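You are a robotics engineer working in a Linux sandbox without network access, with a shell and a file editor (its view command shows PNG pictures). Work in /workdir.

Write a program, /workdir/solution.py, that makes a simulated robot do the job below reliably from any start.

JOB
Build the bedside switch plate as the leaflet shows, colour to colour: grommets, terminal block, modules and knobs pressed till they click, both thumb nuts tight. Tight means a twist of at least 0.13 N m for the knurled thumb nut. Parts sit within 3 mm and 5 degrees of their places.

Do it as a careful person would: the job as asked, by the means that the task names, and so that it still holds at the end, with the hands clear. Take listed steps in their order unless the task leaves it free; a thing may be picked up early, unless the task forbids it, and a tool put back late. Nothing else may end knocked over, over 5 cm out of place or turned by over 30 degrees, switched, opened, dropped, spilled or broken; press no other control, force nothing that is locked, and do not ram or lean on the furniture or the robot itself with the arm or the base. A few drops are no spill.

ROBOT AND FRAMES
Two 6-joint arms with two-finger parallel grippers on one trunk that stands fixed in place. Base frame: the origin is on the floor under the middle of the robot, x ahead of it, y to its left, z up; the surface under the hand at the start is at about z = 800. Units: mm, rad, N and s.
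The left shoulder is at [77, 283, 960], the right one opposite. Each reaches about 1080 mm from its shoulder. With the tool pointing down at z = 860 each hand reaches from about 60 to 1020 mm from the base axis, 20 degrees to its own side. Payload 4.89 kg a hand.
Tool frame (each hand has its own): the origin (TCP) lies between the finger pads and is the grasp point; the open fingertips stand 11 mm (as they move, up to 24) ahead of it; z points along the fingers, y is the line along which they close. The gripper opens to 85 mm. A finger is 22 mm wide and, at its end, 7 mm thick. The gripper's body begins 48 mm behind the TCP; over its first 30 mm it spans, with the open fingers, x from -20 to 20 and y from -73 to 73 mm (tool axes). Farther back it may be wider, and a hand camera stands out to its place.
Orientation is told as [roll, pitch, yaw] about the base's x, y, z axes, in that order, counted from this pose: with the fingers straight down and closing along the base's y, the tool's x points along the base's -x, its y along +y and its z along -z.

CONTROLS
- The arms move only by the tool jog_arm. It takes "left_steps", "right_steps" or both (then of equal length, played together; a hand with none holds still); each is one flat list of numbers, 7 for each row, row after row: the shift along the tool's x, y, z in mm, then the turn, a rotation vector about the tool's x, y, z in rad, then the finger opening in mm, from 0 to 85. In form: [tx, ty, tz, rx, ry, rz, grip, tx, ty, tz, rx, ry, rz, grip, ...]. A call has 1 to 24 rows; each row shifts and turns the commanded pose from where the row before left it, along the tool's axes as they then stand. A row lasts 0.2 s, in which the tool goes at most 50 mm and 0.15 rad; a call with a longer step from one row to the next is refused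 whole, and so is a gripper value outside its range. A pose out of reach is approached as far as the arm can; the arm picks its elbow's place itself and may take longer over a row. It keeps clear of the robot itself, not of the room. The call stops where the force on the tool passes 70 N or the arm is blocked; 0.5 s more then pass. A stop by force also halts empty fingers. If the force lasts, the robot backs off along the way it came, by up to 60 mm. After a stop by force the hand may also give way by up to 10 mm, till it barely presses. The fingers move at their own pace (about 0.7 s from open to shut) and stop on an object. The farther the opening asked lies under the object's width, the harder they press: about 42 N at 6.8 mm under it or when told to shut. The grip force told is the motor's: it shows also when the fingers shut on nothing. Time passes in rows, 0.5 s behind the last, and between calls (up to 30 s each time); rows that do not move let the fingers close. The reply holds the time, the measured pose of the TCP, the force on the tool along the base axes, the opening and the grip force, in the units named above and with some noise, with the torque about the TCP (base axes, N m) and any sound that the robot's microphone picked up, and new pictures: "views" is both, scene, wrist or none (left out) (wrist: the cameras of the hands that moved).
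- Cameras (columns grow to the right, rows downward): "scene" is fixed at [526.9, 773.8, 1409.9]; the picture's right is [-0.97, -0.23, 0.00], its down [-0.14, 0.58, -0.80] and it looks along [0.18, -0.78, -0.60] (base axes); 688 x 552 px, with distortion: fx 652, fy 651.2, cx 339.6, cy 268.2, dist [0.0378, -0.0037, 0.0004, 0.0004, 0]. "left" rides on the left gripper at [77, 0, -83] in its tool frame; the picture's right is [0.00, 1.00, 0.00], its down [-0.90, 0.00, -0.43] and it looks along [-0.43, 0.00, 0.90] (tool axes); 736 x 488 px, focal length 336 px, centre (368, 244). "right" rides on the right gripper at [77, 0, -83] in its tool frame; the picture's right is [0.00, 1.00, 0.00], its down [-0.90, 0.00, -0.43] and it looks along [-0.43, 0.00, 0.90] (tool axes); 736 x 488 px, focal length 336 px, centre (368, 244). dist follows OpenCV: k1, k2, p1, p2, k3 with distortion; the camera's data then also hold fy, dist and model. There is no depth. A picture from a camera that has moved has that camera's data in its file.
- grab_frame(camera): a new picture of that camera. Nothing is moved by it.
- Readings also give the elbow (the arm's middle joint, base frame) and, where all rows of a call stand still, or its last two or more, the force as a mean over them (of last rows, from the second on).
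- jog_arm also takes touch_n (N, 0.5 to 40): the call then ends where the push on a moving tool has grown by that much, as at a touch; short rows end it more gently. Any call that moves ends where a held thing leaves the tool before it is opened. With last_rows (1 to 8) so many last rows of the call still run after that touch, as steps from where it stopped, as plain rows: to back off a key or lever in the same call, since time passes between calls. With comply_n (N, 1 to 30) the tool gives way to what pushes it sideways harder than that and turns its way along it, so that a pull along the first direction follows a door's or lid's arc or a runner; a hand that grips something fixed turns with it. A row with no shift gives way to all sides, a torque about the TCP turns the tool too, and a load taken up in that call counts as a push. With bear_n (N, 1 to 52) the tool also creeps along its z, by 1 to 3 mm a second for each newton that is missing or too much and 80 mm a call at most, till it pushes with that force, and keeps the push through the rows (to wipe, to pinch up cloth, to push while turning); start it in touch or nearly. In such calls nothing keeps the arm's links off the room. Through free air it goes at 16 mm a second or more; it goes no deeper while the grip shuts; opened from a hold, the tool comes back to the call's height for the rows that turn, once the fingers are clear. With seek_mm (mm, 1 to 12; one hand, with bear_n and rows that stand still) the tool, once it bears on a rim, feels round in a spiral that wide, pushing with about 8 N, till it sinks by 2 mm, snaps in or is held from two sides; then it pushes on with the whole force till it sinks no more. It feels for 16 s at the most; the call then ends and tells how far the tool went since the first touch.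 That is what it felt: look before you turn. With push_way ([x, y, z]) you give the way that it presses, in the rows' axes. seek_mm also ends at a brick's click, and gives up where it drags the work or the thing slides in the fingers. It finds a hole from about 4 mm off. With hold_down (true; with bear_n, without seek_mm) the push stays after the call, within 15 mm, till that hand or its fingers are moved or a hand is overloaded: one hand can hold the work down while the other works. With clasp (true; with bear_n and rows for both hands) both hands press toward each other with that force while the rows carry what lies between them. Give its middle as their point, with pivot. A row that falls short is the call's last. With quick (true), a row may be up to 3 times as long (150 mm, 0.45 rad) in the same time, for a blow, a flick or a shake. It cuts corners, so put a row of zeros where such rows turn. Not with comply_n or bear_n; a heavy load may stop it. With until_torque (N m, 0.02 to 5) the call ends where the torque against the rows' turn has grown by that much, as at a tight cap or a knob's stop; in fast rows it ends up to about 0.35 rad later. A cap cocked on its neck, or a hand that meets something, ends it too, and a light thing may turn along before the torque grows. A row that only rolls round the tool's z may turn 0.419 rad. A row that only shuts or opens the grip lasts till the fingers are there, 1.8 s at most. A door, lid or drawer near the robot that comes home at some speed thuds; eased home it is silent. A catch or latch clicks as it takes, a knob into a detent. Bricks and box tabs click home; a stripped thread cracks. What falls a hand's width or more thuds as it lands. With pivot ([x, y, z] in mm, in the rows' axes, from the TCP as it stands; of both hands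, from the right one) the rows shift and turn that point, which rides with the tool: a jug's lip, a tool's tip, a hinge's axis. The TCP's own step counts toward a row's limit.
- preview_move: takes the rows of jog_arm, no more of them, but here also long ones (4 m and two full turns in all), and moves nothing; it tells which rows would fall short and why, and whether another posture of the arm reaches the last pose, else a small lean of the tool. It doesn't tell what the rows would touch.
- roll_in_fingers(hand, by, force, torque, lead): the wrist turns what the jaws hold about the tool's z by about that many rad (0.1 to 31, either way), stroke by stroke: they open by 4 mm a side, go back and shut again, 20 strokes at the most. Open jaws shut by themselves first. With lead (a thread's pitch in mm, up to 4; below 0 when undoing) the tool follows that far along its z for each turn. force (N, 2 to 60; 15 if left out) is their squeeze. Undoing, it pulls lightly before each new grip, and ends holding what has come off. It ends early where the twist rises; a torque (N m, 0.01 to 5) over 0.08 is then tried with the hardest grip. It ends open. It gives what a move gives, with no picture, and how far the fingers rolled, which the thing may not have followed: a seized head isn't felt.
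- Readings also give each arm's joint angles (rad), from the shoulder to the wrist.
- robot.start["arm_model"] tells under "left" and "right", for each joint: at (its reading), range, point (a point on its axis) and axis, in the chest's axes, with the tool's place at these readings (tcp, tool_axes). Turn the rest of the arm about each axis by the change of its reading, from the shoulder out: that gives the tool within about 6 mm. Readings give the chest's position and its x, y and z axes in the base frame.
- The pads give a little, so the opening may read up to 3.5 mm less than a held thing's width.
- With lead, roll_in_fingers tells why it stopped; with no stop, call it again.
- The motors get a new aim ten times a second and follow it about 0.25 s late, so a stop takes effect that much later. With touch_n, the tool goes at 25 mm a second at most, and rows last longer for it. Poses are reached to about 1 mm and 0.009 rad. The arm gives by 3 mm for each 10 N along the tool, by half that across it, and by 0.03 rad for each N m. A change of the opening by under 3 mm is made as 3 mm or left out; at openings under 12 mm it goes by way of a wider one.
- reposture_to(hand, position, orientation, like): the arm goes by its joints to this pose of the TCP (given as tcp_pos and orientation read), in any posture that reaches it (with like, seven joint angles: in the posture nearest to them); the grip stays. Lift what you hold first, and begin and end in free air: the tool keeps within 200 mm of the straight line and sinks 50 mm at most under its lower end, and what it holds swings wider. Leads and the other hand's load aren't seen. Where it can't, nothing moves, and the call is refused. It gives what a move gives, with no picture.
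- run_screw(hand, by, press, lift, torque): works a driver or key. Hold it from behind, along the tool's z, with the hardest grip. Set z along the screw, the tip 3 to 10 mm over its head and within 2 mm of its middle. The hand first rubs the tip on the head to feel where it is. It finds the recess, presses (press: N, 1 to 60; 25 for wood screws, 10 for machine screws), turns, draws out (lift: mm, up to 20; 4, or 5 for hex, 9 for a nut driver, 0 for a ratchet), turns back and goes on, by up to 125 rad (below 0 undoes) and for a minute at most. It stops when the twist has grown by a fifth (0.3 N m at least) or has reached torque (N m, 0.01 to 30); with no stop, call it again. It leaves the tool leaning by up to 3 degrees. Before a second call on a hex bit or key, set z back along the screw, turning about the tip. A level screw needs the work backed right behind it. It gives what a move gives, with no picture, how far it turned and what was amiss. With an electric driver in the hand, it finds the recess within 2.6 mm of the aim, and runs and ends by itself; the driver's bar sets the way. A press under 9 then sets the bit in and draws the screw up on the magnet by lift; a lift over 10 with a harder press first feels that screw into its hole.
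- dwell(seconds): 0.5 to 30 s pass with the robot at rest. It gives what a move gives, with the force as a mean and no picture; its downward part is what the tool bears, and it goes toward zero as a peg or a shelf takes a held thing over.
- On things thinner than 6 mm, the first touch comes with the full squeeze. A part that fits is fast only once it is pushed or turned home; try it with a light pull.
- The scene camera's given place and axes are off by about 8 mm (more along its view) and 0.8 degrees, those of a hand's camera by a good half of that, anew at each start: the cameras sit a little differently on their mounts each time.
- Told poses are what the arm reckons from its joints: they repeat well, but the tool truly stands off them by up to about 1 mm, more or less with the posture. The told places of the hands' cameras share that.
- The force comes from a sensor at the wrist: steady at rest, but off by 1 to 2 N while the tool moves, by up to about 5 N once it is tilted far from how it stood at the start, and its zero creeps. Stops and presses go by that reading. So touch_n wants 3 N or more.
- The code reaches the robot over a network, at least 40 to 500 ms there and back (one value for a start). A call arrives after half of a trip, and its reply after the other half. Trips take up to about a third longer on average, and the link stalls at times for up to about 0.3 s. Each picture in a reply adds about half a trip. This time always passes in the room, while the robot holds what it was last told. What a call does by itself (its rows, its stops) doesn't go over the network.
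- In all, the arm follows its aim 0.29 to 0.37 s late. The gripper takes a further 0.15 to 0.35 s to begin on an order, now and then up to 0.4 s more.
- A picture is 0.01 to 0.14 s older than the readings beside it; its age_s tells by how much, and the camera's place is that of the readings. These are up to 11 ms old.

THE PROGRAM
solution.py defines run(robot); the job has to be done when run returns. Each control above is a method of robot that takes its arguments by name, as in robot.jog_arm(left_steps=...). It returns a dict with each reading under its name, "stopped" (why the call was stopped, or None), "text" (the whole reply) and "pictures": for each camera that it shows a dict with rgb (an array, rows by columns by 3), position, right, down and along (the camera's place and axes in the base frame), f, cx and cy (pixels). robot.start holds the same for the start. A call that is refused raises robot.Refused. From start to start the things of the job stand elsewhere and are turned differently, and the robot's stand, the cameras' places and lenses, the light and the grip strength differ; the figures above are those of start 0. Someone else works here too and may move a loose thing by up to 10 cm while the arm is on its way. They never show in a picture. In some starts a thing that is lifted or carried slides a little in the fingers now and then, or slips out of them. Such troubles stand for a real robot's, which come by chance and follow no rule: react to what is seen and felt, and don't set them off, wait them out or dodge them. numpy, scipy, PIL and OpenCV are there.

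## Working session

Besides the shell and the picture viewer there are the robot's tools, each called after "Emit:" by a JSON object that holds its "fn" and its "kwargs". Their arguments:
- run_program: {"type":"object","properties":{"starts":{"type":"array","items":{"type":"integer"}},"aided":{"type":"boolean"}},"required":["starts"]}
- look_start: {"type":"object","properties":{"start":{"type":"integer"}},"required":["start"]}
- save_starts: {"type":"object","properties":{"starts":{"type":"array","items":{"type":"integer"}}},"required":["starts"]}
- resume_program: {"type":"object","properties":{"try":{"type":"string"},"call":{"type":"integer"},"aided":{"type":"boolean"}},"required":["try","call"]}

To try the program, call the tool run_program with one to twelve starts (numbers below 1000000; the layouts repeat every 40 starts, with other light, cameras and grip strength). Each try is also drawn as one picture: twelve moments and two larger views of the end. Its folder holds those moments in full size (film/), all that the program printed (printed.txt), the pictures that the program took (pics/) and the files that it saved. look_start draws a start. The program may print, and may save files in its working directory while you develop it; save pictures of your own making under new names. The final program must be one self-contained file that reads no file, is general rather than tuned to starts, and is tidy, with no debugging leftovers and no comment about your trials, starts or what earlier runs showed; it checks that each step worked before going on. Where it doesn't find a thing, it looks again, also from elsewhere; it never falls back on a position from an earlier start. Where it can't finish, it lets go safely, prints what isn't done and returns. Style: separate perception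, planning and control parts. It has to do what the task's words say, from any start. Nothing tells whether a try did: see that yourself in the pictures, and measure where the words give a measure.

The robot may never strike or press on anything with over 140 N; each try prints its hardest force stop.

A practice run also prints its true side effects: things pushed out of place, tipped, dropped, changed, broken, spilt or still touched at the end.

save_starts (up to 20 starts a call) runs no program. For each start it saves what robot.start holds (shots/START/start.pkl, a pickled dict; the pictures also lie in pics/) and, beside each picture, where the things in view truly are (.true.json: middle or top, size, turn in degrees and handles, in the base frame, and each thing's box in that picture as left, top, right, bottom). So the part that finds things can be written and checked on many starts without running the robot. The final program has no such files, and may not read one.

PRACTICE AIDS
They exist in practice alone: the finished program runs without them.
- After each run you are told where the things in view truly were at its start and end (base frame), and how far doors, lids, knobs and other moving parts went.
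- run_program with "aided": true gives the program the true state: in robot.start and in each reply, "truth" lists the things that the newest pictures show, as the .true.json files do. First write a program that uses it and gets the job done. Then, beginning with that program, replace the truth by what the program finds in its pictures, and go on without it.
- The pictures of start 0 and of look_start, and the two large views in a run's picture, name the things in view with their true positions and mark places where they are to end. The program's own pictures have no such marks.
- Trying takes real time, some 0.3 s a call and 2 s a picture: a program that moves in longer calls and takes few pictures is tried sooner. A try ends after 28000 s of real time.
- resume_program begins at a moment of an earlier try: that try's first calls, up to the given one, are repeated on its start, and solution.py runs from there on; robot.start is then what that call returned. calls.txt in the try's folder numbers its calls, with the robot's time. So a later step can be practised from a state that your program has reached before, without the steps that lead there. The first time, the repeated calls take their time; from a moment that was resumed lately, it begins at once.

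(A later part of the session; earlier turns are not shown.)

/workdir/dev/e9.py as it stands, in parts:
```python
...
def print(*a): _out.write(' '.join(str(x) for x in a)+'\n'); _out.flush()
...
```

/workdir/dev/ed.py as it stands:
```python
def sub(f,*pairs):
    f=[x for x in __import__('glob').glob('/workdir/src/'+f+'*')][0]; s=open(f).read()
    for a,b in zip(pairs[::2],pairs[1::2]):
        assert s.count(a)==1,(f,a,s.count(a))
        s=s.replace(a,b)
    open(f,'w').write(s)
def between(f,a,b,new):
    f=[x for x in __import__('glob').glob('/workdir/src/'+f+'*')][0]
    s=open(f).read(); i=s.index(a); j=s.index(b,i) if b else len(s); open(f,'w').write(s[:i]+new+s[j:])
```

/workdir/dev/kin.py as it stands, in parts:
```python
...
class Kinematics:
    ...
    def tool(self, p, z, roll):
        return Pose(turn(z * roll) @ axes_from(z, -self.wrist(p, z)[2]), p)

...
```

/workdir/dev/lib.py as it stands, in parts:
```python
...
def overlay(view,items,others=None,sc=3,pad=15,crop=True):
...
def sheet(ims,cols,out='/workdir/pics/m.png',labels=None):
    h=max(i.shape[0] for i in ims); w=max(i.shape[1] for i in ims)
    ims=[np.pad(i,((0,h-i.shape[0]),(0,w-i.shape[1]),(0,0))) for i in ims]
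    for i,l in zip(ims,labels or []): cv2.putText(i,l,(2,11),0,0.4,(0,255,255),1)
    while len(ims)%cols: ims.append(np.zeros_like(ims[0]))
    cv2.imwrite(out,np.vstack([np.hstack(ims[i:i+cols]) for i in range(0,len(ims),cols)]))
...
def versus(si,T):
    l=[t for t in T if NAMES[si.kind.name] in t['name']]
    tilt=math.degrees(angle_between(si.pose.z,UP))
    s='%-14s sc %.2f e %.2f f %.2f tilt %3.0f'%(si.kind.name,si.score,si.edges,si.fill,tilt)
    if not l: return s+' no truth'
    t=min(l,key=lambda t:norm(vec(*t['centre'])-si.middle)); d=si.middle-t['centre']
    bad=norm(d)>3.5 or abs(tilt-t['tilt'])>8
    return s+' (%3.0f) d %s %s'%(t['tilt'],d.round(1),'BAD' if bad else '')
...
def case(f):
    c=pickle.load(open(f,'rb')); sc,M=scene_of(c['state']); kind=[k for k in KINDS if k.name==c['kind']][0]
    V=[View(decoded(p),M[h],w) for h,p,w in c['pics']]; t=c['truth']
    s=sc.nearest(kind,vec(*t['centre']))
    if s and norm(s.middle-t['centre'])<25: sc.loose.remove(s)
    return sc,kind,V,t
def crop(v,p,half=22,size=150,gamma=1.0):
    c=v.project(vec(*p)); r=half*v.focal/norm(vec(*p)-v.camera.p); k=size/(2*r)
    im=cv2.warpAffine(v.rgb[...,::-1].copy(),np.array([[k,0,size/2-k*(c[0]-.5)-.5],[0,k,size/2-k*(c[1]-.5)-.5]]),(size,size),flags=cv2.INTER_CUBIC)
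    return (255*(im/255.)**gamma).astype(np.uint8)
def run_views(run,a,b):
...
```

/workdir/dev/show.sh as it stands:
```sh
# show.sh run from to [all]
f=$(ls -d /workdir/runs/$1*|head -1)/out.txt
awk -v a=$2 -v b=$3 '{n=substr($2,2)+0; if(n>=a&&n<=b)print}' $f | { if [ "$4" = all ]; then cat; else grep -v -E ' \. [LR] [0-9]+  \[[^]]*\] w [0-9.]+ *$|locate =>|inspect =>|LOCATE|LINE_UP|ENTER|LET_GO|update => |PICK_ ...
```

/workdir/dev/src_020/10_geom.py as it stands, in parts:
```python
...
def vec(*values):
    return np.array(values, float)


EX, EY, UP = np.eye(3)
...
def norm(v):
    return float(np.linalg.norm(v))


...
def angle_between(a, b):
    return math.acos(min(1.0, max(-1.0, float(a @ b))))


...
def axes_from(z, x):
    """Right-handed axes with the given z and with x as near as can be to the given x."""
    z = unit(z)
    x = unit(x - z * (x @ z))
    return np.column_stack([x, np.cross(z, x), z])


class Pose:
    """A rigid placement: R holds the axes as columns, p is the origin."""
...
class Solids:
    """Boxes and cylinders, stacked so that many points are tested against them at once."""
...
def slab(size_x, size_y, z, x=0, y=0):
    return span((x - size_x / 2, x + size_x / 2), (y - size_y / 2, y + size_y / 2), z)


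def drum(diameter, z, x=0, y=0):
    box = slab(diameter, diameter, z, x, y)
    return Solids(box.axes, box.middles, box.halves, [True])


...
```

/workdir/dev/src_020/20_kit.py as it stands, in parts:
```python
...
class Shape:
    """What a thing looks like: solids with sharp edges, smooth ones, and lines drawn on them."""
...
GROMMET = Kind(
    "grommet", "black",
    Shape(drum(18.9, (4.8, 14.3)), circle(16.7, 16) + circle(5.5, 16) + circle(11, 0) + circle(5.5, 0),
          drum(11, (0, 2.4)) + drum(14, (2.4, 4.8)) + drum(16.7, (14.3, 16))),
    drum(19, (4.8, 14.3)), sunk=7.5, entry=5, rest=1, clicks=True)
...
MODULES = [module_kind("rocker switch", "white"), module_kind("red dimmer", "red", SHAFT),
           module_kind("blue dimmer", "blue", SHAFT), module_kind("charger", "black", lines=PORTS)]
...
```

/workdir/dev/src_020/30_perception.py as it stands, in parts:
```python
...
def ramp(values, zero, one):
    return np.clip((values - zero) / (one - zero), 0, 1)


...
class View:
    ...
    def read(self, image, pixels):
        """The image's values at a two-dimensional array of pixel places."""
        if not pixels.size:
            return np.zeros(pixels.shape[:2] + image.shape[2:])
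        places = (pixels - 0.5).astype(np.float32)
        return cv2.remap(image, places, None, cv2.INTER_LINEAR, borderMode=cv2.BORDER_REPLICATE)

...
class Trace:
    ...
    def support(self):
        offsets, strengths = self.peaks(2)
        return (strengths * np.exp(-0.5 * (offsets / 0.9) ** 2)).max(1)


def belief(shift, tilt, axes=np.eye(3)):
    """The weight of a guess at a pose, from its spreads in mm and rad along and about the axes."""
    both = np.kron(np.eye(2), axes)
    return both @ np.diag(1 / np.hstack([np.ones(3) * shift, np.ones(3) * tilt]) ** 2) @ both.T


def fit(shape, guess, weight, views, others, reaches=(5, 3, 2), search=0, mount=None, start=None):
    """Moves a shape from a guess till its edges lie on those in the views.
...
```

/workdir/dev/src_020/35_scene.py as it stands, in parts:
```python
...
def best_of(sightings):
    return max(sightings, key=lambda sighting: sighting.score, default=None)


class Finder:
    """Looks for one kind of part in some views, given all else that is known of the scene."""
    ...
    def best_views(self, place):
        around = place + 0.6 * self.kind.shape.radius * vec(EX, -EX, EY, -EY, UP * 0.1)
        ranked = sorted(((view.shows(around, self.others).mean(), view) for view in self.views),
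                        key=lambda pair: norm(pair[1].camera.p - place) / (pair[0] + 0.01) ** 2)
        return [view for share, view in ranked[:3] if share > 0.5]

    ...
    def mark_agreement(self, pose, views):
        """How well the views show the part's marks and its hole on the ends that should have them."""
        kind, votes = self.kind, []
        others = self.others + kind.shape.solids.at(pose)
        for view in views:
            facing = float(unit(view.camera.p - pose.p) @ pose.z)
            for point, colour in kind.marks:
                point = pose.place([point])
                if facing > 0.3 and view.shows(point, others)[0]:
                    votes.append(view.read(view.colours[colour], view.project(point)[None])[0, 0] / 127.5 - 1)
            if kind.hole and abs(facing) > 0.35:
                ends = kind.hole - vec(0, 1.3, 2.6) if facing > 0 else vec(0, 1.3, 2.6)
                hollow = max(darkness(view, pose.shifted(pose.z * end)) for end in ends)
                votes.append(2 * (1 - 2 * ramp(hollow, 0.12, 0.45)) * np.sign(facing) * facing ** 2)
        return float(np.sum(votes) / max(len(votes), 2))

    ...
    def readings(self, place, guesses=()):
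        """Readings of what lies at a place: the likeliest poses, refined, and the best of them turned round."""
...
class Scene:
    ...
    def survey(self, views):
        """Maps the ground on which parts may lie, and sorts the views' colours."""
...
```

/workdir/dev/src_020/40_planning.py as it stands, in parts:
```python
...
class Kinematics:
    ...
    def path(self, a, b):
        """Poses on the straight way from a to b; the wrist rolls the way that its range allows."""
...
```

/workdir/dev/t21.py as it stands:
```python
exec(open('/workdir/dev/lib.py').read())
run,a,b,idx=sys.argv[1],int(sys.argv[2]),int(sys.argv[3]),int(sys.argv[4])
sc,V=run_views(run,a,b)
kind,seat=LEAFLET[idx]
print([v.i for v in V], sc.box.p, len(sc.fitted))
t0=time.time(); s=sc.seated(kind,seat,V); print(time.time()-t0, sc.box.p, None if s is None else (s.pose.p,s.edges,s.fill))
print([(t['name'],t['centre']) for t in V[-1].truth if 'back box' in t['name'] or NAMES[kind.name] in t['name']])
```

```bash
cd /workdir && bash dev/show.sh 020_start14 262 312
```

```text
 554.1 #266 red dimmer [923. -66. 824.] sc 0.85 e 0.40 f 0.83 tilt 90 ( 90) d [ 0.9 -0.1 0.4] 
 554.1 #266 plan => Carry(right red dimmer lean 30 w 34/41 -> [ 754. -173. 812.] lean 60 grip [ 0. 22.5 24.7]) (0.3s)
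 559.9 #267 . R 13 [915.0, -68.8, 888.9] w 41.2 F [-0.6 2.4 -0.6] 
 561.0 #269 track => (P[919.6 -44.4 824.2] r[89.9 7. 7.1], 0.55) (0.0s)
 563.9 #270 . R 7 {'touch_n': 6} [922.0, -68.9, 848.2] w 41.2 F [0.6 3. 0. ] 
 565.0 #271 . R 1 {'touch_n': 6} [922.3, -68.6, 846.1] w 41.2 F [0.1 3. 0.5] 
 567.2 #272 . R 1 [922.3, -68.6, 846.2] w 34.0 F [-0.1 3. 0.5] 
 569.0 #273 . R 4 {'touch_n': 12} [923.0, -69.1, 858.4] w 34.0 F [-0.8 2.4 -1.7] 
 570.4 #274 . R 2 [918.5, -69.2, 897.8] w 34.0 F [-0.6 2.7 -0.3] 
 578.9 #277 . R 8 {'touch_n': 4.5} [737.8, -157.8, 845.3] w 34.0 
 581.2 #278 . R 9 {'touch_n': 4} [737.9, -157.3, 837.1] w 34.0 | stopped in row 7 (right hand): TOUCH; the commanded pose now lies on the row's line, as far along as t
 584.1 #280 . R 2 [737.9, -157.4, 874.5] w 50.0 F [-0.4 -1.4 -2.4] 
 584.1 #280 plan => Carry(right red dimmer lean 0 w 34/50 -> [800. 51. 851.] lean 0 final grip [ 0. 0. 40.8]) (0.1s)
 584.1 #280 INSPECT red dimmer [ 754. -173. 834.] sc 1.00 e 1.00 f 1.00 tilt 0 ( 90) d [-167.6 -107. 9.7] BAD
 586.0 #281 . R 1 [737.7, -157.3, 895.5] w 84.8 F [-0.5 -1.7 -2.1] 
 593.8 #285 thumb nut [ 648. -137. 810.] sc 0.98 e 0.43 f 0.82 tilt 60 (180) d [ 1.4 -0.9 3. ] BAD
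 593.8 #285 red dimmer [ 755. -174. 834.] sc 1.04 e 0.56 f 0.77 tilt 0 ( 0) d [ 0.7 -0.7 -0.4] 
 593.8 #285 plan => Carry(right red dimmer lean 0 w 34/50 -> [800. 51. 851.] lean 0 final grip [ 0. -0. 40.8]) (0.1s)
 599.0 #287 track => (P[ 754.4 -173.6 811.6] r[-0. -0.2 45.3], 0.51) (0.0s)
 601.9 #288 . R 7 {'touch_n': 6} [753.7, -173.7, 853.4] w 50.0 
 603.0 #289 . R 1 {'touch_n': 6} [753.5, -173.6, 852.6] w 50.0 
 607.0 #291 . R 3 {'touch_n': 12} [753.7, -173.7, 863.8] w 34.0 
 611.7 #294 track => (P[801.1 47.1 899.9] r[-0.5 0.1 -0.5], 0.57) (0.0s)
 611.7 #294 track => (P[801.7 38.3 833.4] r[-0.1 0.1 -0. ], 0.68) (0.1s)
 613.7 #295 . R 2 {'touch_n': 6} [802.0, 56.3, 946.4] w 34.0 
 615.0 #296 . R 1 {'touch_n': 6} [801.2, 56.6, 945.1] w 34.0 
 615.0 #296 line_up => P[801.5 52.4 851.3] r[-0. 0.1 -0.1] 
 615.0 #296 grip P[-4.6 0.2 46. ] r[127. 126.9 0.4] box P[801.7 38.3 833.2] r[-0.1 0.1 -0. ] [([801.0, 39.0, 851.0], 0)]
 617.1 #297 . R 6 {'touch_n': 6} [801.1, 56.8, 917.5] w 34.0 
 617.1 #298 track => (P[801.3 53. 871.6] r[ 0.7 0.1 -0.1], 0.49) (0.0s)
 617.1 #298 track => (P[801.5 38.2 833.5] r[-0.1 0.1 -0. ], 0.68) (0.1s)
 618.9 #299 . R 1 {'touch_n': 6} [801.1, 56.8, 917.8] w 34.0 
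 618.9 #299 line_up => P[801.3 52.4 851.5] r[0. 0. 0.3] 
 618.9 #299 grip P[-4.2 0.2 46. ] r[127.3 127.2 -0.3] box P[801.5 38.2 833.2] r[-0.1 0.1 -0. ] [([801.0, 39.0, 851.0], 0)]
 621.3 #300 . R 10 {'touch_n': 4.5} [801.1, 57.0, 906.6] w 34.0 | stopped in row 8 (right hand): TOUCH; the commanded pose now lies on the row's line, as far along as t
 623.6 #301 . R 7 {'bear_n': 10} [801.1, 57.0, 906.5] w 34.0 F [-1.5 -1. 10.1] 
 624.8 #302 enter => False 
 626.3 #304 track => (P[801.5 52.9 870.6] r[0.4 0.1 0.5], 0.48) (0.0s)
 626.3 #304 track => (P[801.5 38.4 833.5] r[-0.1 0. -0.1], 0.68) (0.1s)
 628.1 #305 . R 1 {'touch_n': 6} [801.2, 56.9, 916.5] w 34.0 
 628.1 #305 line_up => P[801.5 52.6 851.3] r[-0. -0. 0.1] 
 628.1 #305 grip P[-3.9 0.2 45.9] r[-127.3 -127. 0.7] box P[801.5 38.4 833.2] r[-0.1 0.1 -0.1] [([801.0, 39.0, 851.0], 0)]
 630.2 #306 . R 10 {'touch_n': 4.5} [801.0, 56.8, 906.9] w 34.0 | stopped in row 7 (right hand): TOUCH; the commanded pose now lies on the row's line, as far along as t
 632.5 #307 . R 7 {'bear_n': 10} [801.0, 56.8, 906.8] w 34.0 F [-1.1 -0.9 9.4] 
 633.7 #308 . R 1 [801.0, 56.8, 906.8] w 34.0 F [ 0. -0.1 2.8] 
 639.2 #309 . R 7 {'bear_n': 10, 'seek_mm': 3} [800.6, 54.1, 892.9] w 34.0 | stopped in row 7 (right hand): it sank and bears again, or is held from two sides; the commanded pose is now the 
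 640.3 #310 enter => True 
 642.7 #311 . R 7 {'bear_n': 32} [800.5, 53.7, 891.3] w 34.0 F [-5.3 -3.2 31.5] HEARD snap 
 643.8 #312 . R 1 [801.1, 53.8, 891.5] w 34.0 F [-0.6 0.1 2.8] 
```

```bash
cd /workdir && bash dev/show.sh 020_start14 246 260; cat > dev/t22.py <<'E'
exec(open('/workdir/dev/lib.py').read())
import re
A=lambda s:np.array([float(x) for x in s.replace(',',' ').split()])
for d in sorted(glob.glob('/workdir/runs/%s*'%sys.argv[1])):
    L=open(d+'/out.txt').read().split('\n'); print(d[14:],[re.sub(r' +',' ',l)[l.index('mount')-8:][:70] for l in L if ' mount ' in l])
    o=''
    for l in L:
        m=re.search(r'#(\d+)\s+INSERT Carry\((\w+) ([a-z ]+) lean (\d+).*grip \[([^]]*)\]',l)
        if m: print(o); o='#%s %s %-10s %s:'%(m[1],m[2][0],m[3][:10],A(m[5]))
        m=re.search(r'grip P\[([^]]*)\] r\[([^]]*)\]',l)
        if m: o+=' %s'%A(m[1])
    print(o)
E
python3 dev/t22.py 020 | sed -E 's/ +/ /g'
```

```text
 514.1 #246 . L 1 {'touch_n': 6} [712.1, -204.2, 854.5] w 50.4 
 518.1 #248 . L 4 {'touch_n': 12} [713.0, -203.5, 866.4] w 34.0 
 523.5 #251 track => (P[800.3 80.8 903.4] r[ 0.4 -2.9 179.8], 0.42) (0.0s)
 523.5 #251 track => (P[800.2 37.4 832.4] r[-0.1 0.1 -0.2], 0.67) (0.1s)
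 525.2 #252 . L 1 {'touch_n': 6} [800.5, 82.7, 943.6] w 34.0 
 525.2 #252 line_up => P[800.5 79. 850.3] r[ -0. 0.1 179.9] 
 525.2 #252 grip P[ 1. 0.1 41.1] r[ 124.5 -124.5 -5.9] box P[800.2 37.4 832.2] r[-0.1 0.1 -0.2] [([801.0, 39.0, 851.0], 0)]
 527.6 #253 . L 7 {'touch_n': 6} [800.9, 82.3, 910.9] w 34.0 
 527.6 #254 track => (P[800.5 72.6 867. ] r[ 0.3 9.4 179.5], 0.59) (0.0s)
 527.6 #254 track => (P[800. 37.4 832.3] r[-0.1 0.1 -0.3], 0.67) (0.1s)
 529.4 #255 . L 1 {'touch_n': 6} [800.5, 84.3, 911.9] w 34.0 
 529.4 #255 line_up => P[800.4 78.8 850.1] r[ 0.1 0. 179.9] 
 529.4 #255 grip P[-5.1 0.2 45. ] r[-127.1 127.1 -0.6] box P[800. 37.4 832.2] r[-0.1 0.1 -0.3] [([801.0, 39.0, 851.0], 0)]
 532.0 #256 . L 9 {'touch_n': 4.5} [800.6, 84.0, 894.8] w 34.0 | stopped in row 9 (left hand): TOUCH; the commanded pose now lies on the row's line, as far along as th
 532.0 #256 enter => True 
 534.4 #257 . L 7 {'bear_n': 32} [801.0, 83.7, 893.2] w 34.0 F [-5.5 2.8 31.1] HEARD snap 
 535.5 #258 . L 1 [801.4, 83.6, 893.4] w 34.0 F [0.2 0.3 2.9] 
 538.4 #260 insert => True 
 538.4 #260 fit_part => True 
 538.4 #260 STEP rocker switch True
 538.4 #260 FIT_PART red dimmer [ 0. 14. 18.]
 538.4 #260 plan => Carry(right red dimmer lean 30 w 34/41 -> [ 754. -173. 812.] lean 60 grip [ 0. 22.4 24.8]) (0.3s)
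020_start1 [' mount P[-1.7 1.1 -4.6] r[-0.1 0.1 -0.3] [-0.03500000014901161, -0.039', '9 mount P[ 0.6 -0.6 1.9] r[-0.1 -0.3 -0.5] [-0.020999999716877937, -0.']

#73 l grommet [ 0. -0.1 31.4]: [-2.8 -0.1 34. ] [-2.8 -0.1 34. ]
#143 r grommet [ 2.4 2.4 32.3]: [ 7.3 -0. 31.7] [ 7.5 -0.1 31.9]
#169 l terminal b [-0.1 0. 29.7]: [-0.9 -0. 29.6] [-1. -0. 29.6]
#194 l grid frame [ 0. 0.1 23.5]: [-0.2 0. 23.2] [-0.1 0.1 23.2]
#244 l rocker swi [ 0. -3.7 41.6]: [ 0.4 -0.1 41.5] [ 0.4 -0.1 41.7]
#311 l red dimmer [ 0. -0.3 41.2]: [-0.2 -0.2 41.5] [-0.9 -0.1 41.5]
#371 r blue dimme [ 0. 2.7 41.9]: [ 3.1 -0. 41.7] [ 2.3 -0.1 41.9]
#413 r charger [ 0. 2.8 41.7]: [ 3.1 0. 41.7] [ 2. 0. 39.7]
#437 l faceplate [ 0. -44.9 28.5]: [45. -0.1 27.7] [45.1 -0.1 27.5] [45.2 -0.2 27.2]
#499 l thumb nut [ 0. 0.7 27.5]: [-0.1 -0.1 27.3] [-0. -0.1 27.2]
#541 r thumb nut [ 0.3 -0.1 27.9]: [-0.1 0.1 27.6] [-0. 0.1 27.5]
#660 l red knob [ 4.6 4.6 27.9]: [ 9.5 -0. 26.7] [ 9.6 -0.1 26.7]
#684 r blue knob [-2.5 6. 28.9]: [ 9.9 -0.1 27.8] [ 9.9 -0.1 28. ]
020_start14 [' mount P[0.1 2.2 5.7] r[-0.1 -0.2 -0.1] [-0.0010000000474974513, 0.004', '9 mount P[ 1.8 -1.5 -0.4] r[0.2 0. 0.7] [-0.012000000104308128, -0.025']

#100 l grommet [ 0. -0. 31.2]: [-0.2 0. 31.4] [-0.1 0.1 31.5]
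#140 l grommet [ 0.1 0. 31.8]: [-1.3 0.1 34. ] [-1.3 0.1 34. ]
#165 l terminal b [ 0. 0. 29.1]: [ 1.4 0.1 29.7] [ 1.2 0.1 29.9]
#193 l grid frame [ 0. -0.1 23.5]: [ 0.5 0.2 23.2] [ 0.6 0.2 23.1]
#248 l rocker swi [ 0. -2.5 40.8]: [ 1. 0.1 41.1] [-5.1 0.2 45. ]
#291 r red dimmer [ 0. -0. 41.1]: [-4.6 0.2 46. ] [-4.2 0.2 46. ] [-3.9 0.2 45.9]
#364 r blue dimme [ 0. -0. 41.1]: [-4.9 0.2 46.3] [-4.6 0.2 46.3] [-4.6 0.2 46.3]
#452 l charger [ 0. -0.4 40.9]: [-3. -0.5 44.8] [-2.7 -0.5 44.8] [-2.6 -0.6 44.8]
#485 l faceplate [ 0. -44.7 27. ]: [44.9 0.1 27. ] [45. 0.1 26.9]
#514 l thumb nut [ 0.2 -0.1 27.8]: [ 0.2 0. 27.8] [ 0.3 0. 27.8]
#609 r thumb nut [-0.4 -0.4 27.7]: [-0.1 0. 27.5] [-0.1 0.1 27.4]
#650 r red knob [-0.1 0.2 27.7]: [-0.5 -0.1 27.8] [-0.5 -0.1 27.9]
#714 r blue knob [-0. -0.1 27.8]: [-0.5 -0.1 28.3] [-0.5 -0.2 28.3]
020_start5 [' mount P[ 1. -1.7 -0.8] r[ 0.5 -0.5 0.4] [-0.10100000351667404, -0.010', '7 mount P[ 2.6 0.8 -1.1] r[-0. -0. -0.3] [-0.035999998450279236, -0.04']

#72 r grommet [-0.2 -0.5 31.6]: [-0.7 -0. 31.8] [-0.7 -0.1 31.8]
#95 r grommet [ 0.2 0.2 31.1]: [ 0.2 -0. 31.2] [ 0.3 -0. 31.3]
#119 r terminal b [ 0.3 0. 29. ]: [ 0.2 -0.1 29. ] [ 0.1 -0.1 29. ]
#143 l grid frame [ 0. -0.2 23.2]: [ 0.1 0.2 22.4] [ 0.2 0.2 22.3]
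#210 r rocker swi [ 0. 0.2 41. ]: [-0.6 0. 41.1] [-0.8 0. 40.8]
#253 r red dimmer [ 0. -0.4 40.9]: [-1.3 -0. 40.9] [-1. -0. 40.8]
#317 r blue dimme [ 0. 0.5 40.7]: [-0.5 -0. 40.5] [-0.5 -0. 40.5]
#377 r charger [ 0. 0.1 40.9]: [-0.8 -0. 40.7] [-0.6 0. 40.5]
#403 l faceplate [ 0. -45.5 27.3]: [-44.5 -0. 29.7] [-44.3 -0. 29.8]
#432 r thumb nut [ 0. 0. 27.3]: [-0.7 -0.1 27.1] [ 0.9 0.1 24.6]
#477 r thumb nut [-0.3 -0.3 27.5]: [-0.5 0. 27.4] [-0.2 0. 26.4]
#518 r red knob [ 0.1 -0.2 27.9]: [ 0.2 -0.1 29. ] [ 0.2 -0.1 29.1]
#543 r blue knob [-0.2 -0.2 27.5]: [-0.1 0. 27.7] [-0.1 0.1 27.8]
020_start6 [' mount P[ 3.8 4.3 -4.1] r[-0.2 -0.3 0.1] [0.15800000727176666, -0.1309', '9 mount P[1.2 0.1 6.2] r[ 1.2 0. -0.4] [0.06599999964237213, -0.085000']

#74 l grommet [ 0. 0. 31.1]: [ 0.2 -0. 31.3] [ 0.2 -0. 31.4]
#97 l grommet [-0.2 0. 31.3]: [-0.7 -0. 31.3] [-0.7 -0.1 31.3]
#120 l terminal b [ 0.8 0. 29.7]: [-0.3 -0.1 29.8] [-0.2 -0.1 29.7]
#146 l grid frame [ 0. -0.3 23.7]: [-0.5 0. 23.2] [-0.5 0. 23.2] [-0.4 -0. 23.2]
#234 l rocker swi [ 0. 0.3 40.5]: [ 0.2 0. 40.6] [-0.4 0. 40.3]
#301 l red dimmer [ 0. 0.2 41. ]: [-0.9 -0.1 40.9] [-0.9 -0.1 41. ]
#368 r blue dimme [ 0. 3.3 41.3]: [-2.5 -0.2 41.1] [-2.7 -0.2 41.3]
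#429 r charger [ 0. -0.4 40.8]: [-3.4 -0.6 44.1] [-3.4 -0.7 44.2] [-3.4 -0.7 44.3]
#466 l faceplate [ 0. -47.1 27.2]: [-44. -0.3 32.7] [-43.8 -0.3 32.7]
#514 l thumb nut [-0. -0. 28.]: [ 0.1 -0. 28. ] [ 0.2 -0. 27.9]
#560 r thumb nut [-0.2 -0.4 28. ]: [-0. -0.1 28. ] [ 0. -0.2 27.9]
#603 r red knob [ 2.5 5.9 28.3]: [10. -0.2 27.2] [10.1 -0.2 27.1]
#667 r blue knob [-0.2 -0.5 27.5]: [-0.6 -0.2 27.5] [-0.6 -0.2 27.5]
020_start8 [' mount P[-2.9 1.7 1.5] r[ 0.2 0.1 -0.5] [-0.04800000041723251, -0.0209', '7 mount P[-4.1 3.6 3.9] r[ 0.7 0.4 -0.6] [-0.0, -0.06300000101327896] ']

#70 r grommet [ 0. -0.2 30.7]: [-0.8 -0.3 30.8] [-0.8 -0.4 30.9]
#97 r grommet [-0.1 -0. 31.6]: [-0.5 -0.4 31.7]
#131 l terminal b [-0.6 0. 28.7]: [-0.2 -0.3 28.5] [-0.2 -0.5 28.4]
#157 l grid frame [ 0. -0.1 23.4]: [-0. -0.5 22.9] [ 0. -0.5 22.8]
#206 r rocker swi [ 0. 0.2 40.8]: [-0.4 -0.5 40.7] [-0.8 -0.5 40.8]
#270 r red dimmer [ 0. 0.3 40.3]: [-1. -0.5 40.2] [-1. -0.6 40.2]
#335 r blue dimme [ 0. 0.1 40.9]: [-0.1 -0.5 40.8] [-0.8 -0.6 40.8]
#429 l charger [ 0. 0.3 41.1]: [ 0.2 -0.5 41.3] [ 0.1 -0.5 41.3]
#454 l faceplate [ 0. 47.2 27.9]: [43.6 -0.3 32.9] [43.7 -0.3 32.8]
#483 l thumb nut [-0.2 0.1 27.7]: [ 0.6 -0.3 27.8] [ 0.6 -0.4 27.8]
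#569 l thumb nut [-0.3 -0.1 28. ]: [-0.6 -0.3 27.9] [-0.5 -0.3 27.8]
#611 l red knob [-0.3 -0.1 27.7]: [-0.1 -0.4 27.8] [ 0. -0.5 27.9]
#636 l blue knob [-0. 0. 27.8]: [ 0.3 -0.4 28. ] [ 0.3 -0.5 28.1]
020_start9 [' mount P[-0.8 -2.1 3.6] r[ 0.5 -0.1 0.1] [-0.017000000923871994, -0.06', '8 mount P[ 5.3 -4.7 -0.6] r[-0.1 0. 0.3] [-0.07999999821186066, -0.014']

#104 l grommet [ 0.3 -0. 31.3]: [-0.4 -0. 31.3] [-0.2 0. 31.4]
#128 l grommet [-0. -0. 31.3]: [-0.6 0.1 31.4] [-0.6 0.1 31.4]
#153 l terminal b [ 0.6 0. 29.1]: [ 0.2 0. 29. ] [ 0.2 0.1 29. ]
#182 l grid frame [ 0. 0.4 23.3]: [ 0.7 0.1 22.7] [ 0.7 0.1 22.7]
#251 l rocker swi [ 0. 0.5 41.1]: [ 0. 0.1 41.1] [-1.2 0.2 41.1]
#332 l red dimmer [ 0. 0.2 41.3]: [-1.1 0.1 41.1] [-0.9 0.1 41. ]
#395 l blue dimme [ 0. 0. 41.3]: [-1.1 0.1 41.1] [-1. 0.2 41.1]
#501 l charger [ 0. 0.1 40.6]: [-1.5 0.5 43.6] [-2. 0.6 43.7] [-2.4 0.7 43.8]
#536 l faceplate [ 0. 2.1 27. ]: [ 1.6 0.1 27. ] [ 1.6 0.1 27. ]
#568 l thumb nut [-0.2 0.1 27.3]: [-0.6 0. 27.1] [ 0.7 0.1 25.4]
#691 l thumb nut [-0.1 -0.1 27.6]: [-0.5 -0. 27.4] [-0.4 0.1 27.3]
#736 l red knob [ 5.8 2.4 28.6]: [ 9.6 0.1 27.4] [ 9.6 0.1 27.4]
#761 l blue knob [-0.2 -0.1 28.1]: [-0.6 0.1 28. ] [-0.5 0.1 27.9]
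```

```bash
cd /workdir && export OMP_NUM_THREADS=1 && cat > /tmp/v.py <<'E'
exec(open('/workdir/dev/lib.py').read())
ims=[];lab=[]
for run,i,kind,g in (('020_start14',298,MODULES[1],41.1),('020_start14',254,MODULES[0],40.8),('020_start6',435,MODULES[3],40.8),('020_start1',79,GROMMET,31.4),('020_start5',262,MODULES[1],40.9),('020_start9',510,MODULES[3],40.6)):
    sc,V=run_views(run,i-2,i+1); v=V[-1]
    R=axes_from(-UP,EY if not kind.round else EX)
    part=v.tool@Pose(R,(0,0,g))
    ims.append(overlay(v,[(kind.shape,part)],sc=400,pad=22)); lab.append('%s %d %.2f'%(run,v.i,support(kind.shape,part,[v],Solids())))
sheet(ims,3,labels=lab)
E
python3 /tmp/v.py
```

```text
(no output)
```

View /workdir/pics/m.png

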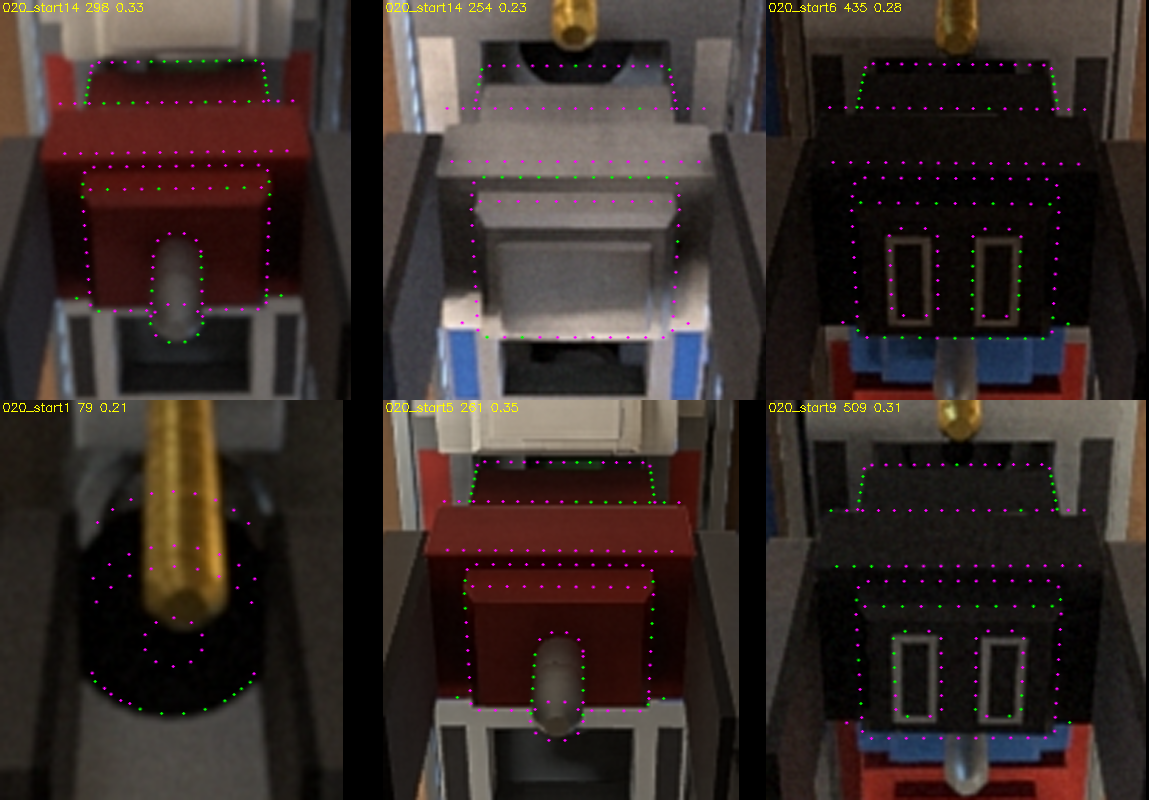

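```bash
cd /workdir && export OMP_NUM_THREADS=1 && cat dev/cases.py dev/bench.sh; ls dev; cat dev/t19.py 2>/dev/null; python3 dev/cases.py 020; ls cases | wc -l
```

```text
# extracts close-view cases from aided runs into cases/*.pk
exec(open('/workdir/dev/lib.py').read())
import re
os.makedirs('/workdir/cases',exist_ok=True)
kinds=[k for k,_ in LEAFLET]
for run in sys.argv[1:]:
  for d in sorted(glob.glob(f'/workdir/runs/{run}*')):
    lines=open(d+'/out.txt').read().split('\n'); start=None; seen=set()
    for l in lines:
        m=re.match(r'\s*[\d.]+ #(\d+)\s+(INSPECT|inspect =>) ([a-z ]+?)\s+\[([^]]*)\]',l)
        if not m: continue
        n=int(m[1]); place=vec(*map(float,m[4].split()))
        if m[2]=='INSPECT': start=n; continue
        L=[(i,pickle.load(open(d+'/log/%04d.pkl'%i,'rb'))) for i in range(start,n+1)]
        pics=[];T=[];w={}
        for i,(name,k,r) in L:
            for h in ('left','right'):
                if h+'_gripper_width' in r: w[h]=r[h+'_gripper_width']
            if i>start and name=='grab_frame':
                h=k['camera']; pics.append((h,r['pictures'][h],w.get(h,85))); T=(r.get('truth') or [])+T
        T=[t for t in T if NAMES[m[3]] in t['name'] and norm(vec(*t['centre'])-place)<20]
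        if not T: continue
        key=(m[3],tuple(T[0]['centre']),T[0]['tilt'],pics[0][0])
        if key in seen: continue
        seen.add(key)
        st=pickle.load(open(d+'/log/state%04d.pk'%n,'rb'))
        pickle.dump(dict(kind=m[3],truth=T[0],pics=pics,state=st),open('/workdir/cases/%s_%04d_%s.pk'%(os.path.basename(d).replace('start','s'),n,m[3].replace(' ','')),'wb'))
cd /workdir; python3 dev/t21.py "$1" 0 2 > /tmp/a.txt 2>&1 & python3 dev/t21.py "$1" 1 2 > /tmp/b.txt 2>&1; wait; cat /tmp/a.txt /tmp/b.txt | sort | sed -E 's/ +/ /g'
ba.py
base.py
bench.sh
build.sh
cal005.pkl
cases.py
dims.py
e1.py
e2.py
e3.py
e4.py
e5.py
e6.py
e7.py
e8.py
e9.py
ed.py
footer.py
h.py
h2.py
ins.py
kin.py
layouts.py
ld.py
lib.py
log.py
mk.sh
mont.py
old
ortho.py
out.sh
s016.pkl
show.sh
src_020
t1.py
t10.py
t11.py
t12.py
t13.py
t14.py
t15.py
t2.py
t20.py
t21.py
t22.py
t23.py
t24.py
t3.py
t4.py
t5.py
t6.py
t7.py
t8.py
t9.py
tr.py
211
```

```bash
cd /workdir && export OMP_NUM_THREADS=1 && mv dev/t21.py dev/seated.py && mv dev/t22.py dev/grips.py && cat > dev/bench.py <<'E'
exec(open('/workdir/dev/lib.py').read())
if os.path.exists('/tmp/patch.py'): exec(open('/tmp/patch.py').read())
pat,k,n=sys.argv[1],int(sys.argv[2]),int(sys.argv[3]); ok=0; tot=0; t0=time.time(); errs=[]; verbose=len(sys.argv)>4
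for f in sorted(glob.glob('/workdir/cases/*%s*.pk'%pat))[k::n]:
    sc,kind,V,t=case(f); sc.survey(V)
    R=Finder(sc,kind,V).readings(vec(*t['centre'])+(2,-1,1)); s=best_of(R); tot+=1
    if not s: print(f[15:],'NONE'); continue
    good=lambda s: norm(s.middle-t['centre'])<3 and abs(math.degrees(angle_between(s.pose.z,UP))-t['tilt'])<8
    rival=max([r.score for r in R if good(r)!=good(s) and (not good(s) or abs(math.degrees(angle_between(r.pose.z,UP))-t['tilt'])>20)],default=0)
    if good(s) and s.sure: ok+=1; errs.append(s.middle-t['centre'])
    if not good(s) or not s.sure or s.score-rival<0.05 or verbose: print(f[15:-3],len(V),versus(s,[t]),'rival %.2f'%rival,'' if s.sure else 'UNSURE')
print('zz ok %d of %d, %.1f s each'%(ok,tot,(time.time()-t0)/max(tot,1)),np.mean(errs,0),np.std(errs,0))
E
sed -i 's/t21.py "$1" 0 2/bench.py "$1" 0 2 $2/; s/t21.py "$1" 1 2/bench.py "$1" 1 2 $2/' dev/bench.sh; bash dev/bench.sh ""
```

```text
020_s14_0568_thumbnut 2 thumb nut sc 0.91 e 0.38 f 0.70 tilt 21 ( 90) d [ 1.6 0.3 -1.6] BAD rival 0.91 
020_s1_0238_rockerswitch 2 rocker switch sc 0.40 e 0.28 f 0.53 tilt 69 ( 0) d [ 4.8 5.9 12.5] BAD rival 0.00 UNSURE
020_s1_0577_redknob 2 red knob sc 1.03 e 0.43 f 0.78 tilt 15 ( 90) d [-1. 0.1 -2.4] BAD rival 0.99 
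020_s1_0597_redknob 4 red knob sc 1.01 e 0.41 f 0.76 tilt 16 ( 90) d [ 1.9 -0.6 -2.6] BAD rival 0.88 
020_s1_0613_redknob 2 red knob sc 1.00 e 0.41 f 0.74 tilt 15 ( 90) d [ 1.2 0.2 -1.8] BAD rival 0.88 
020_s6_0386_charger 2 charger sc 0.47 e 0.22 f 0.68 tilt 0 ( 90) d [13.1 -1.6 1.9] BAD rival 0.00 UNSURE
020_s8_0384_charger 2 charger sc 0.53 e 0.25 f 0.54 tilt 0 ( 90) d [11.8 5.1 3.8] BAD rival 0.00 UNSURE
020_s9_0624_thumbnut 2 thumb nut sc 0.92 e 0.40 f 0.60 tilt 7 ( 88) d [1. 0.4 1.5] BAD rival 0.87 
020_s9_0638_thumbnut 2 thumb nut sc 1.03 e 0.40 f 0.73 tilt 0 ( 88) d [ 2.7 -0.3 -1.1] BAD rival 0.99 
020_s9_0651_thumbnut 2 thumb nut sc 1.01 e 0.45 f 0.70 tilt 13 ( 90) d [ 2.6 -0.4 1.3] BAD rival 1.01 
zz ok 100 of 105, 0.9 s each [-0.06 -0.02 0.03] [0.7 0.78 0.81]
zz ok 101 of 106, 0.9 s each [-0.01 -0.15 -0.07] [0.71 0.65 0.79]
```

```bash
cd /workdir && export OMP_NUM_THREADS=1 && cat > dev/why.py <<'E'
exec(open('/workdir/dev/lib.py').read())
if os.path.exists('/tmp/patch.py'): exec(open('/tmp/patch.py').read())
ims=[];lab=[]
for pat in sys.argv[1:]:
    f=sorted(glob.glob('/workdir/cases/*%s*.pk'%pat))[0]
    sc,kind,V,t=case(f); sc.survey(V); F=Finder(sc,kind,V)
    R=F.readings(vec(*t['centre'])+(2,-1,1)); s=best_of(R)
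    good=lambda s: abs(math.degrees(angle_between(s.pose.z,UP))-t['tilt'])<12
    r=best_of([r for r in R if good(r)!=good(s)]) or s
    W=(F.best_views(s.middle)+V)[:2]
    for v in W: ims.append(crop(v,t['centre'],20,200,0.8)); lab.append(pat)
    for x in (s,r):
        for v in W: ims.append(overlay(v,[(kind.shape,x.pose)],F.others,sc=200,pad=7)); lab.append('t%.0f s%.2f e%.2f f%.2f m%.2f'%(math.degrees(angle_between(x.pose.z,UP)),x.score,x.edges,x.fill,F.mark_agreement(x.pose,W)))
sheet(ims,6,labels=lab)
E
python3 dev/why.py s14_0568 s1_0577 s1_0597 s9_0624 s9_0638 s9_0651
```

```text
(no output)
```

View /workdir/pics/m.png

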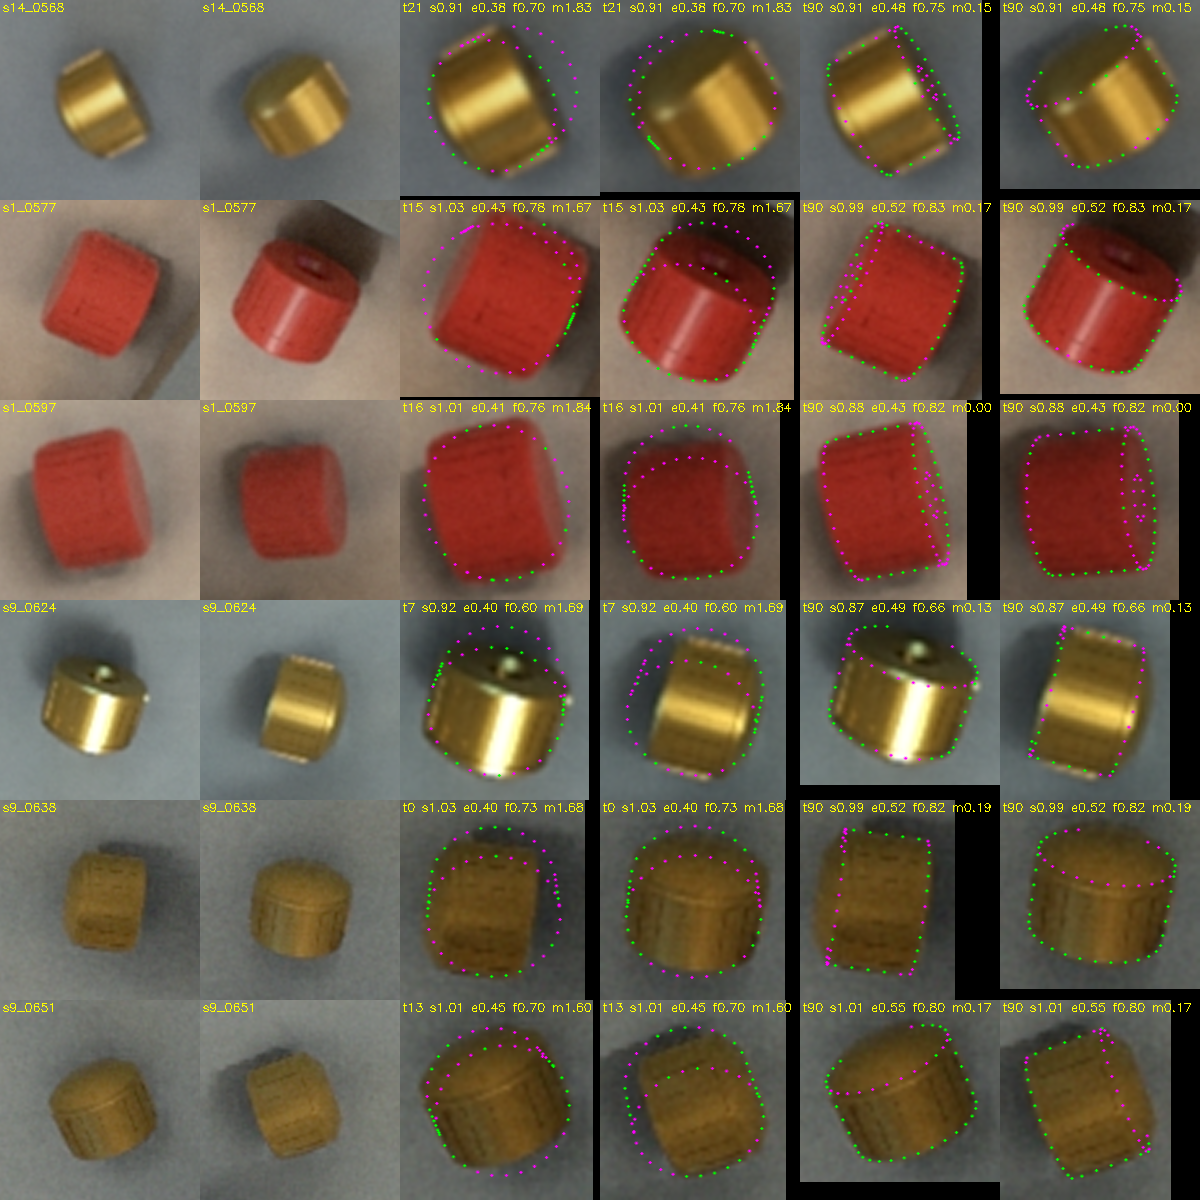

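```bash
cd /workdir && export OMP_NUM_THREADS=1 && python3 - <<'E'
exec(open('/workdir/dev/ed.py').read())
sub('35','''                votes.append(2 * (1 - 2 * ramp(hollow, 0.12, 0.45)) * np.sign(facing) * facing ** 2)''',
'''                hollow = ramp(hollow, 0.12, 0.45)
                votes.append(facing ** 2 * (-3 * hollow if facing > 0 else 4 * hollow - 3))''')
E
bash dev/bench.sh "" ; cat > /tmp/dims.py <<'E'
exec(open('/workdir/dev/lib.py').read())
import re
# in-hand and close views of modules
data=[]
for f in sorted(glob.glob('/workdir/cases/020*.pk')):
    if not any(n in f for n in ('rocker','dimmer','charger')): continue
    sc,kind,V,t=case(f); sc.survey(V); F=Finder(sc,kind,V); s=best_of(F.readings(vec(*t['centre'])))
    if s and s.edges>.4: data.append((kind,s.pose,V[:2],F.others))
print(len(data))
def shape(kind,P):
    bx,by,fx,fy,f0,f1,tx,ty,tz,sh,sd,b0=P
    body=slab(bx,by,(b0,f0))+slab(fx,fy,(f0,f1))+slab(tx,ty,(f1,tz))
    return Shape(body+(drum(sd,(tz,sh)) if 'dimmer' in kind.name else Solids()))
def score(P,sel):
    tot=[]
    for kind,pose,V,o in data:
        if not sel(kind): continue
        S=shape(kind,P); p=fit(S,pose,belief(1,.02),V,o,(2,2)); tot.append(support(S,p,V,o))
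    return np.mean(tot)
P=[26,20,34,23.7,15,27,23,19.5,31.7,44,6,0]
sel=lambda k:True
best=score(P,sel); print(best)
for step in (0.8,0.4,0.4):
    for i in range(11):
        for d in (step,-step):
            ok=False
            while True:
                Q=list(P); Q[i]+=d; s=score(Q,sel)
                if s>best+1e-4: P,best,ok=Q,s,True
                else: break
            if ok: break
    print(np.round(P,1),best,flush=True)
E
timeout 500 python3 /tmp/dims.py
```

```text
020_s1_0238_rockerswitch 2 rocker switch sc 0.40 e 0.28 f 0.53 tilt 69 ( 0) d [ 4.8 5.9 12.5] BAD rival 0.00 UNSURE
020_s1_0597_redknob 4 red knob sc 0.88 e 0.43 f 0.82 tilt 90 ( 90) d [ 1.3 -0.2 -0.1] rival 0.83 
020_s6_0386_charger 2 charger sc 0.47 e 0.22 f 0.68 tilt 0 ( 90) d [13.1 -1.6 1.9] BAD rival 0.00 UNSURE
020_s8_0384_charger 2 charger sc 0.53 e 0.25 f 0.54 tilt 0 ( 90) d [11.8 5.1 3.8] BAD rival 0.00 UNSURE
zz ok 103 of 105, 0.9 s each [-0.03 -0.03 0.03] [0.71 0.77 0.8 ]
zz ok 105 of 106, 0.9 s each [-0.01 -0.11 -0.05] [0.71 0.67 0.8 ]
63
0.5703363551262638
[26.  18.4 34.  23.7 15.  27.  23.  18.7 31.7 42.4  5.2  0. ] 0.5841674241941162
[26.  18.8 33.6 23.7 15.4 27.  23.  19.1 31.3 42.8  5.2  0. ] 0.5949970568307733
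[26.  18.8 33.6 23.7 15.4 26.6 23.  19.1 31.3 42.8  5.6  0. ] 0.5959825960898274
```

```bash
cd /workdir && export OMP_NUM_THREADS=1 && python3 dev/why.py s1_0238 s6_0386 s8_0384; bash dev/show.sh 020_start8 378 386; bash dev/show.sh 020_start8 94 122 all
```

```text
 767.7 #384 charger [782. -28. 825.] sc 0.66 e 0.53 f 0.58 tilt 90 ( 90) d [-0.5 0.5 1. ] 
 767.7 #384 plan => Carry(left charger lean 0 w 34/41 -> [ 756. -129. 824.] lean 0 grip [ 0. 13.3 21. ]) (1.0s)
 211.1 #94 . R 7 {'touch_n': 6} [600.6, -23.4, 846.5] w 35.7 
 212.2 #95 . R 1 {'touch_n': 6} [600.6, -23.4, 845.0] w 35.7 
 213.7 #96 . R 1 [600.5, -23.5, 845.1] w 18.9 
 215.2 #97 . R 3 {'touch_n': 12} [600.4, -23.6, 856.9] w 18.9 
 215.2 #97 INSERT Carry(right grommet lean 0 w 19/35 -> [701. 1. 833.] lean 0 final grip [-0.1 -0. 31.6])
 216.5 #98 . R 2 [600.0, -24.0, 895.9] w 18.9 
 219.5 #99 . R 10 [700.8, 0.2, 937.5] w 18.9 
 219.5 #99 LINE_UP Carry(right grommet lean 0 w 19/35 -> [701. 1. 833.] lean 0 final grip [-0.1 -0. 31.6]) P[ 0. -40. -0.] r[ 0.2 -0. 67.5]
 219.5 #100 track => (P[700.4 1.6 906.1] r[-0. -0.3 68.5], 0.47) (0.0s)
 219.5 #100 track => (P[698.6 40.9 837.4] r[1.9 0.2 1. ], 0.73) (0.1s)
 221.2 #101 . R 1 {'touch_n': 6} [699.5, -1.5, 937.6] w 18.9 
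 221.2 #101 line_up => P[699.3 1. 836.1] r[ 2. -0.9 68.5] 
 221.2 #101 grip P[-0.5 -0.4 31.7] r[ 35.1 -176.4 -0. ] box P[698.6 40.9 833.4] r[-0.1 -0.1 1. ] [([700.0, 40.0, 855.0], 2)]
 223.0 #102 . R 12 {'touch_n': 6} [699.5, -1.3, 916.2] w 10.5 | stopped in row 5 (right hand): the held thing left the tool; the commanded pose is now the measured one
 223.0 #102 TROUBLE in insert : the part slipped from the fingers
 223.0 #102 RECOVER
 223.0 #102 LET_GO 11.00
 224.1 #103 . R 1 [699.4, -1.3, 916.3] w 10.5 
 225.4 #104 . R 2 [699.4, -1.3, 941.3] w 10.5 
 225.4 #104 SECURE grommet [ 0. -40. 0.]
 225.4 #104 SEE_SEATED grommet [ 0. -40. 0.]
 226.7 #105 . R 2 [699.7, 9.0, 929.1] w 84.9 
 227.8 #106 . R 1 [699.6, 8.8, 915.0] w 84.9 
 232.1 #108 . R 15 [707.9, 0.7, 914.7] w 84.9 
 232.1 #109 track => (P[698.8 40.7 837.4] r[2. 0.2 1. ], 0.64) (0.2s)
 232.1 #109 see_seated => in box P[ 0.6 -40.4 2.1] r[-0.9 -1. 0. ] e 0.66 f 0.55 
 232.1 #109 PRESS_FROM_ABOVE grommet P[ 0.6 -40.4 2.1] r[-0.9 -1. 0. ]
 234.6 #110 . R 1 [707.4, 0.6, 929.5] w 0.0 
 238.5 #111 . R 15 [700.3, -0.1, 929.1] w 0.0 
 239.7 #112 . R 1 [700.4, 0.1, 890.4] w 0.0 
 242.2 #113 . R 10 {'touch_n': 4.5} [700.4, 0.4, 876.9] w 0.0 | stopped in row 9 (right hand): TOUCH; the commanded pose now lies on the row's line, as far along as t
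 244.5 #114 . R 7 {'bear_n': 45} [700.3, 0.7, 875.1] w 0.0 F [-11. -4.7 44.9] HEARD snap 
 245.8 #115 . R 2 [700.5, 0.4, 875.6] w 0.0 
 245.8 #115 LET_GO 0
 246.9 #116 . R 1 [700.5, 0.2, 875.9] w 0.0 
 248.3 #117 . R 3 [700.4, 0.1, 930.5] w 0.0 
 248.3 #117 press_from_above => True 
 248.3 #117 secure => True 
 248.3 #117 fit_part => True 
 248.3 #117 STEP grommet True
 248.3 #117 FIT_PART terminal block [0. 0. 0.]
 248.3 #117 LOCATE terminal block [0. 0. 0.]
 248.3 #117 plan => Carry(left terminal block lean 0 w 30/46 -> [699. 41. 833.] lean 0 final grip [-0. 0. 29.2]) (0.1s)
 253.1 #118 . R 18 [379.0, -478.3, 1133.0] w 0.0 
 253.1 #118 INSPECT terminal block [608. 305. 820.] sc 1.32 e 0.75 f 0.76 tilt 0 ( 0) d [-2.2 0.4 0.9] 
 256.1 #119 . L 10 [611.6, 301.7, 900.0] w 85.2 
 260.4 #121 . L 15 [610.5, 310.0, 900.2] w 85.2 
 260.4 #122 update => None (0.7s)
 260.4 #122 terminal block [610. 305. 821.] sc 1.32 e 0.76 f 0.75 tilt 0 ( 0) d [0.4 0.2 1.5] 
 260.4 #122 inspect => terminal block [610. 305. 821.] sc 1.32 e 0.76 f 0.75 tilt 0 ( 0) d [0.4 0.2 1.5] 
 260.4 #122 locate => terminal block [610. 305. 821.] sc 1.32 e 0.76 f 0.75 tilt 0 ( 0) d [0.4 0.2 1.5] 
 260.4 #122 plan => Carry(left terminal block lean 0 w 30/46 -> [699. 41. 834.] lean 0 final grip [-0. 0. 29.2]) (0.0s)
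 260.4 #122 PICK_UP Carry(left terminal block lean 0 w 30/46 -> [699. 41. 834.] lean 0 final grip [-0. 0. 29.2])
```

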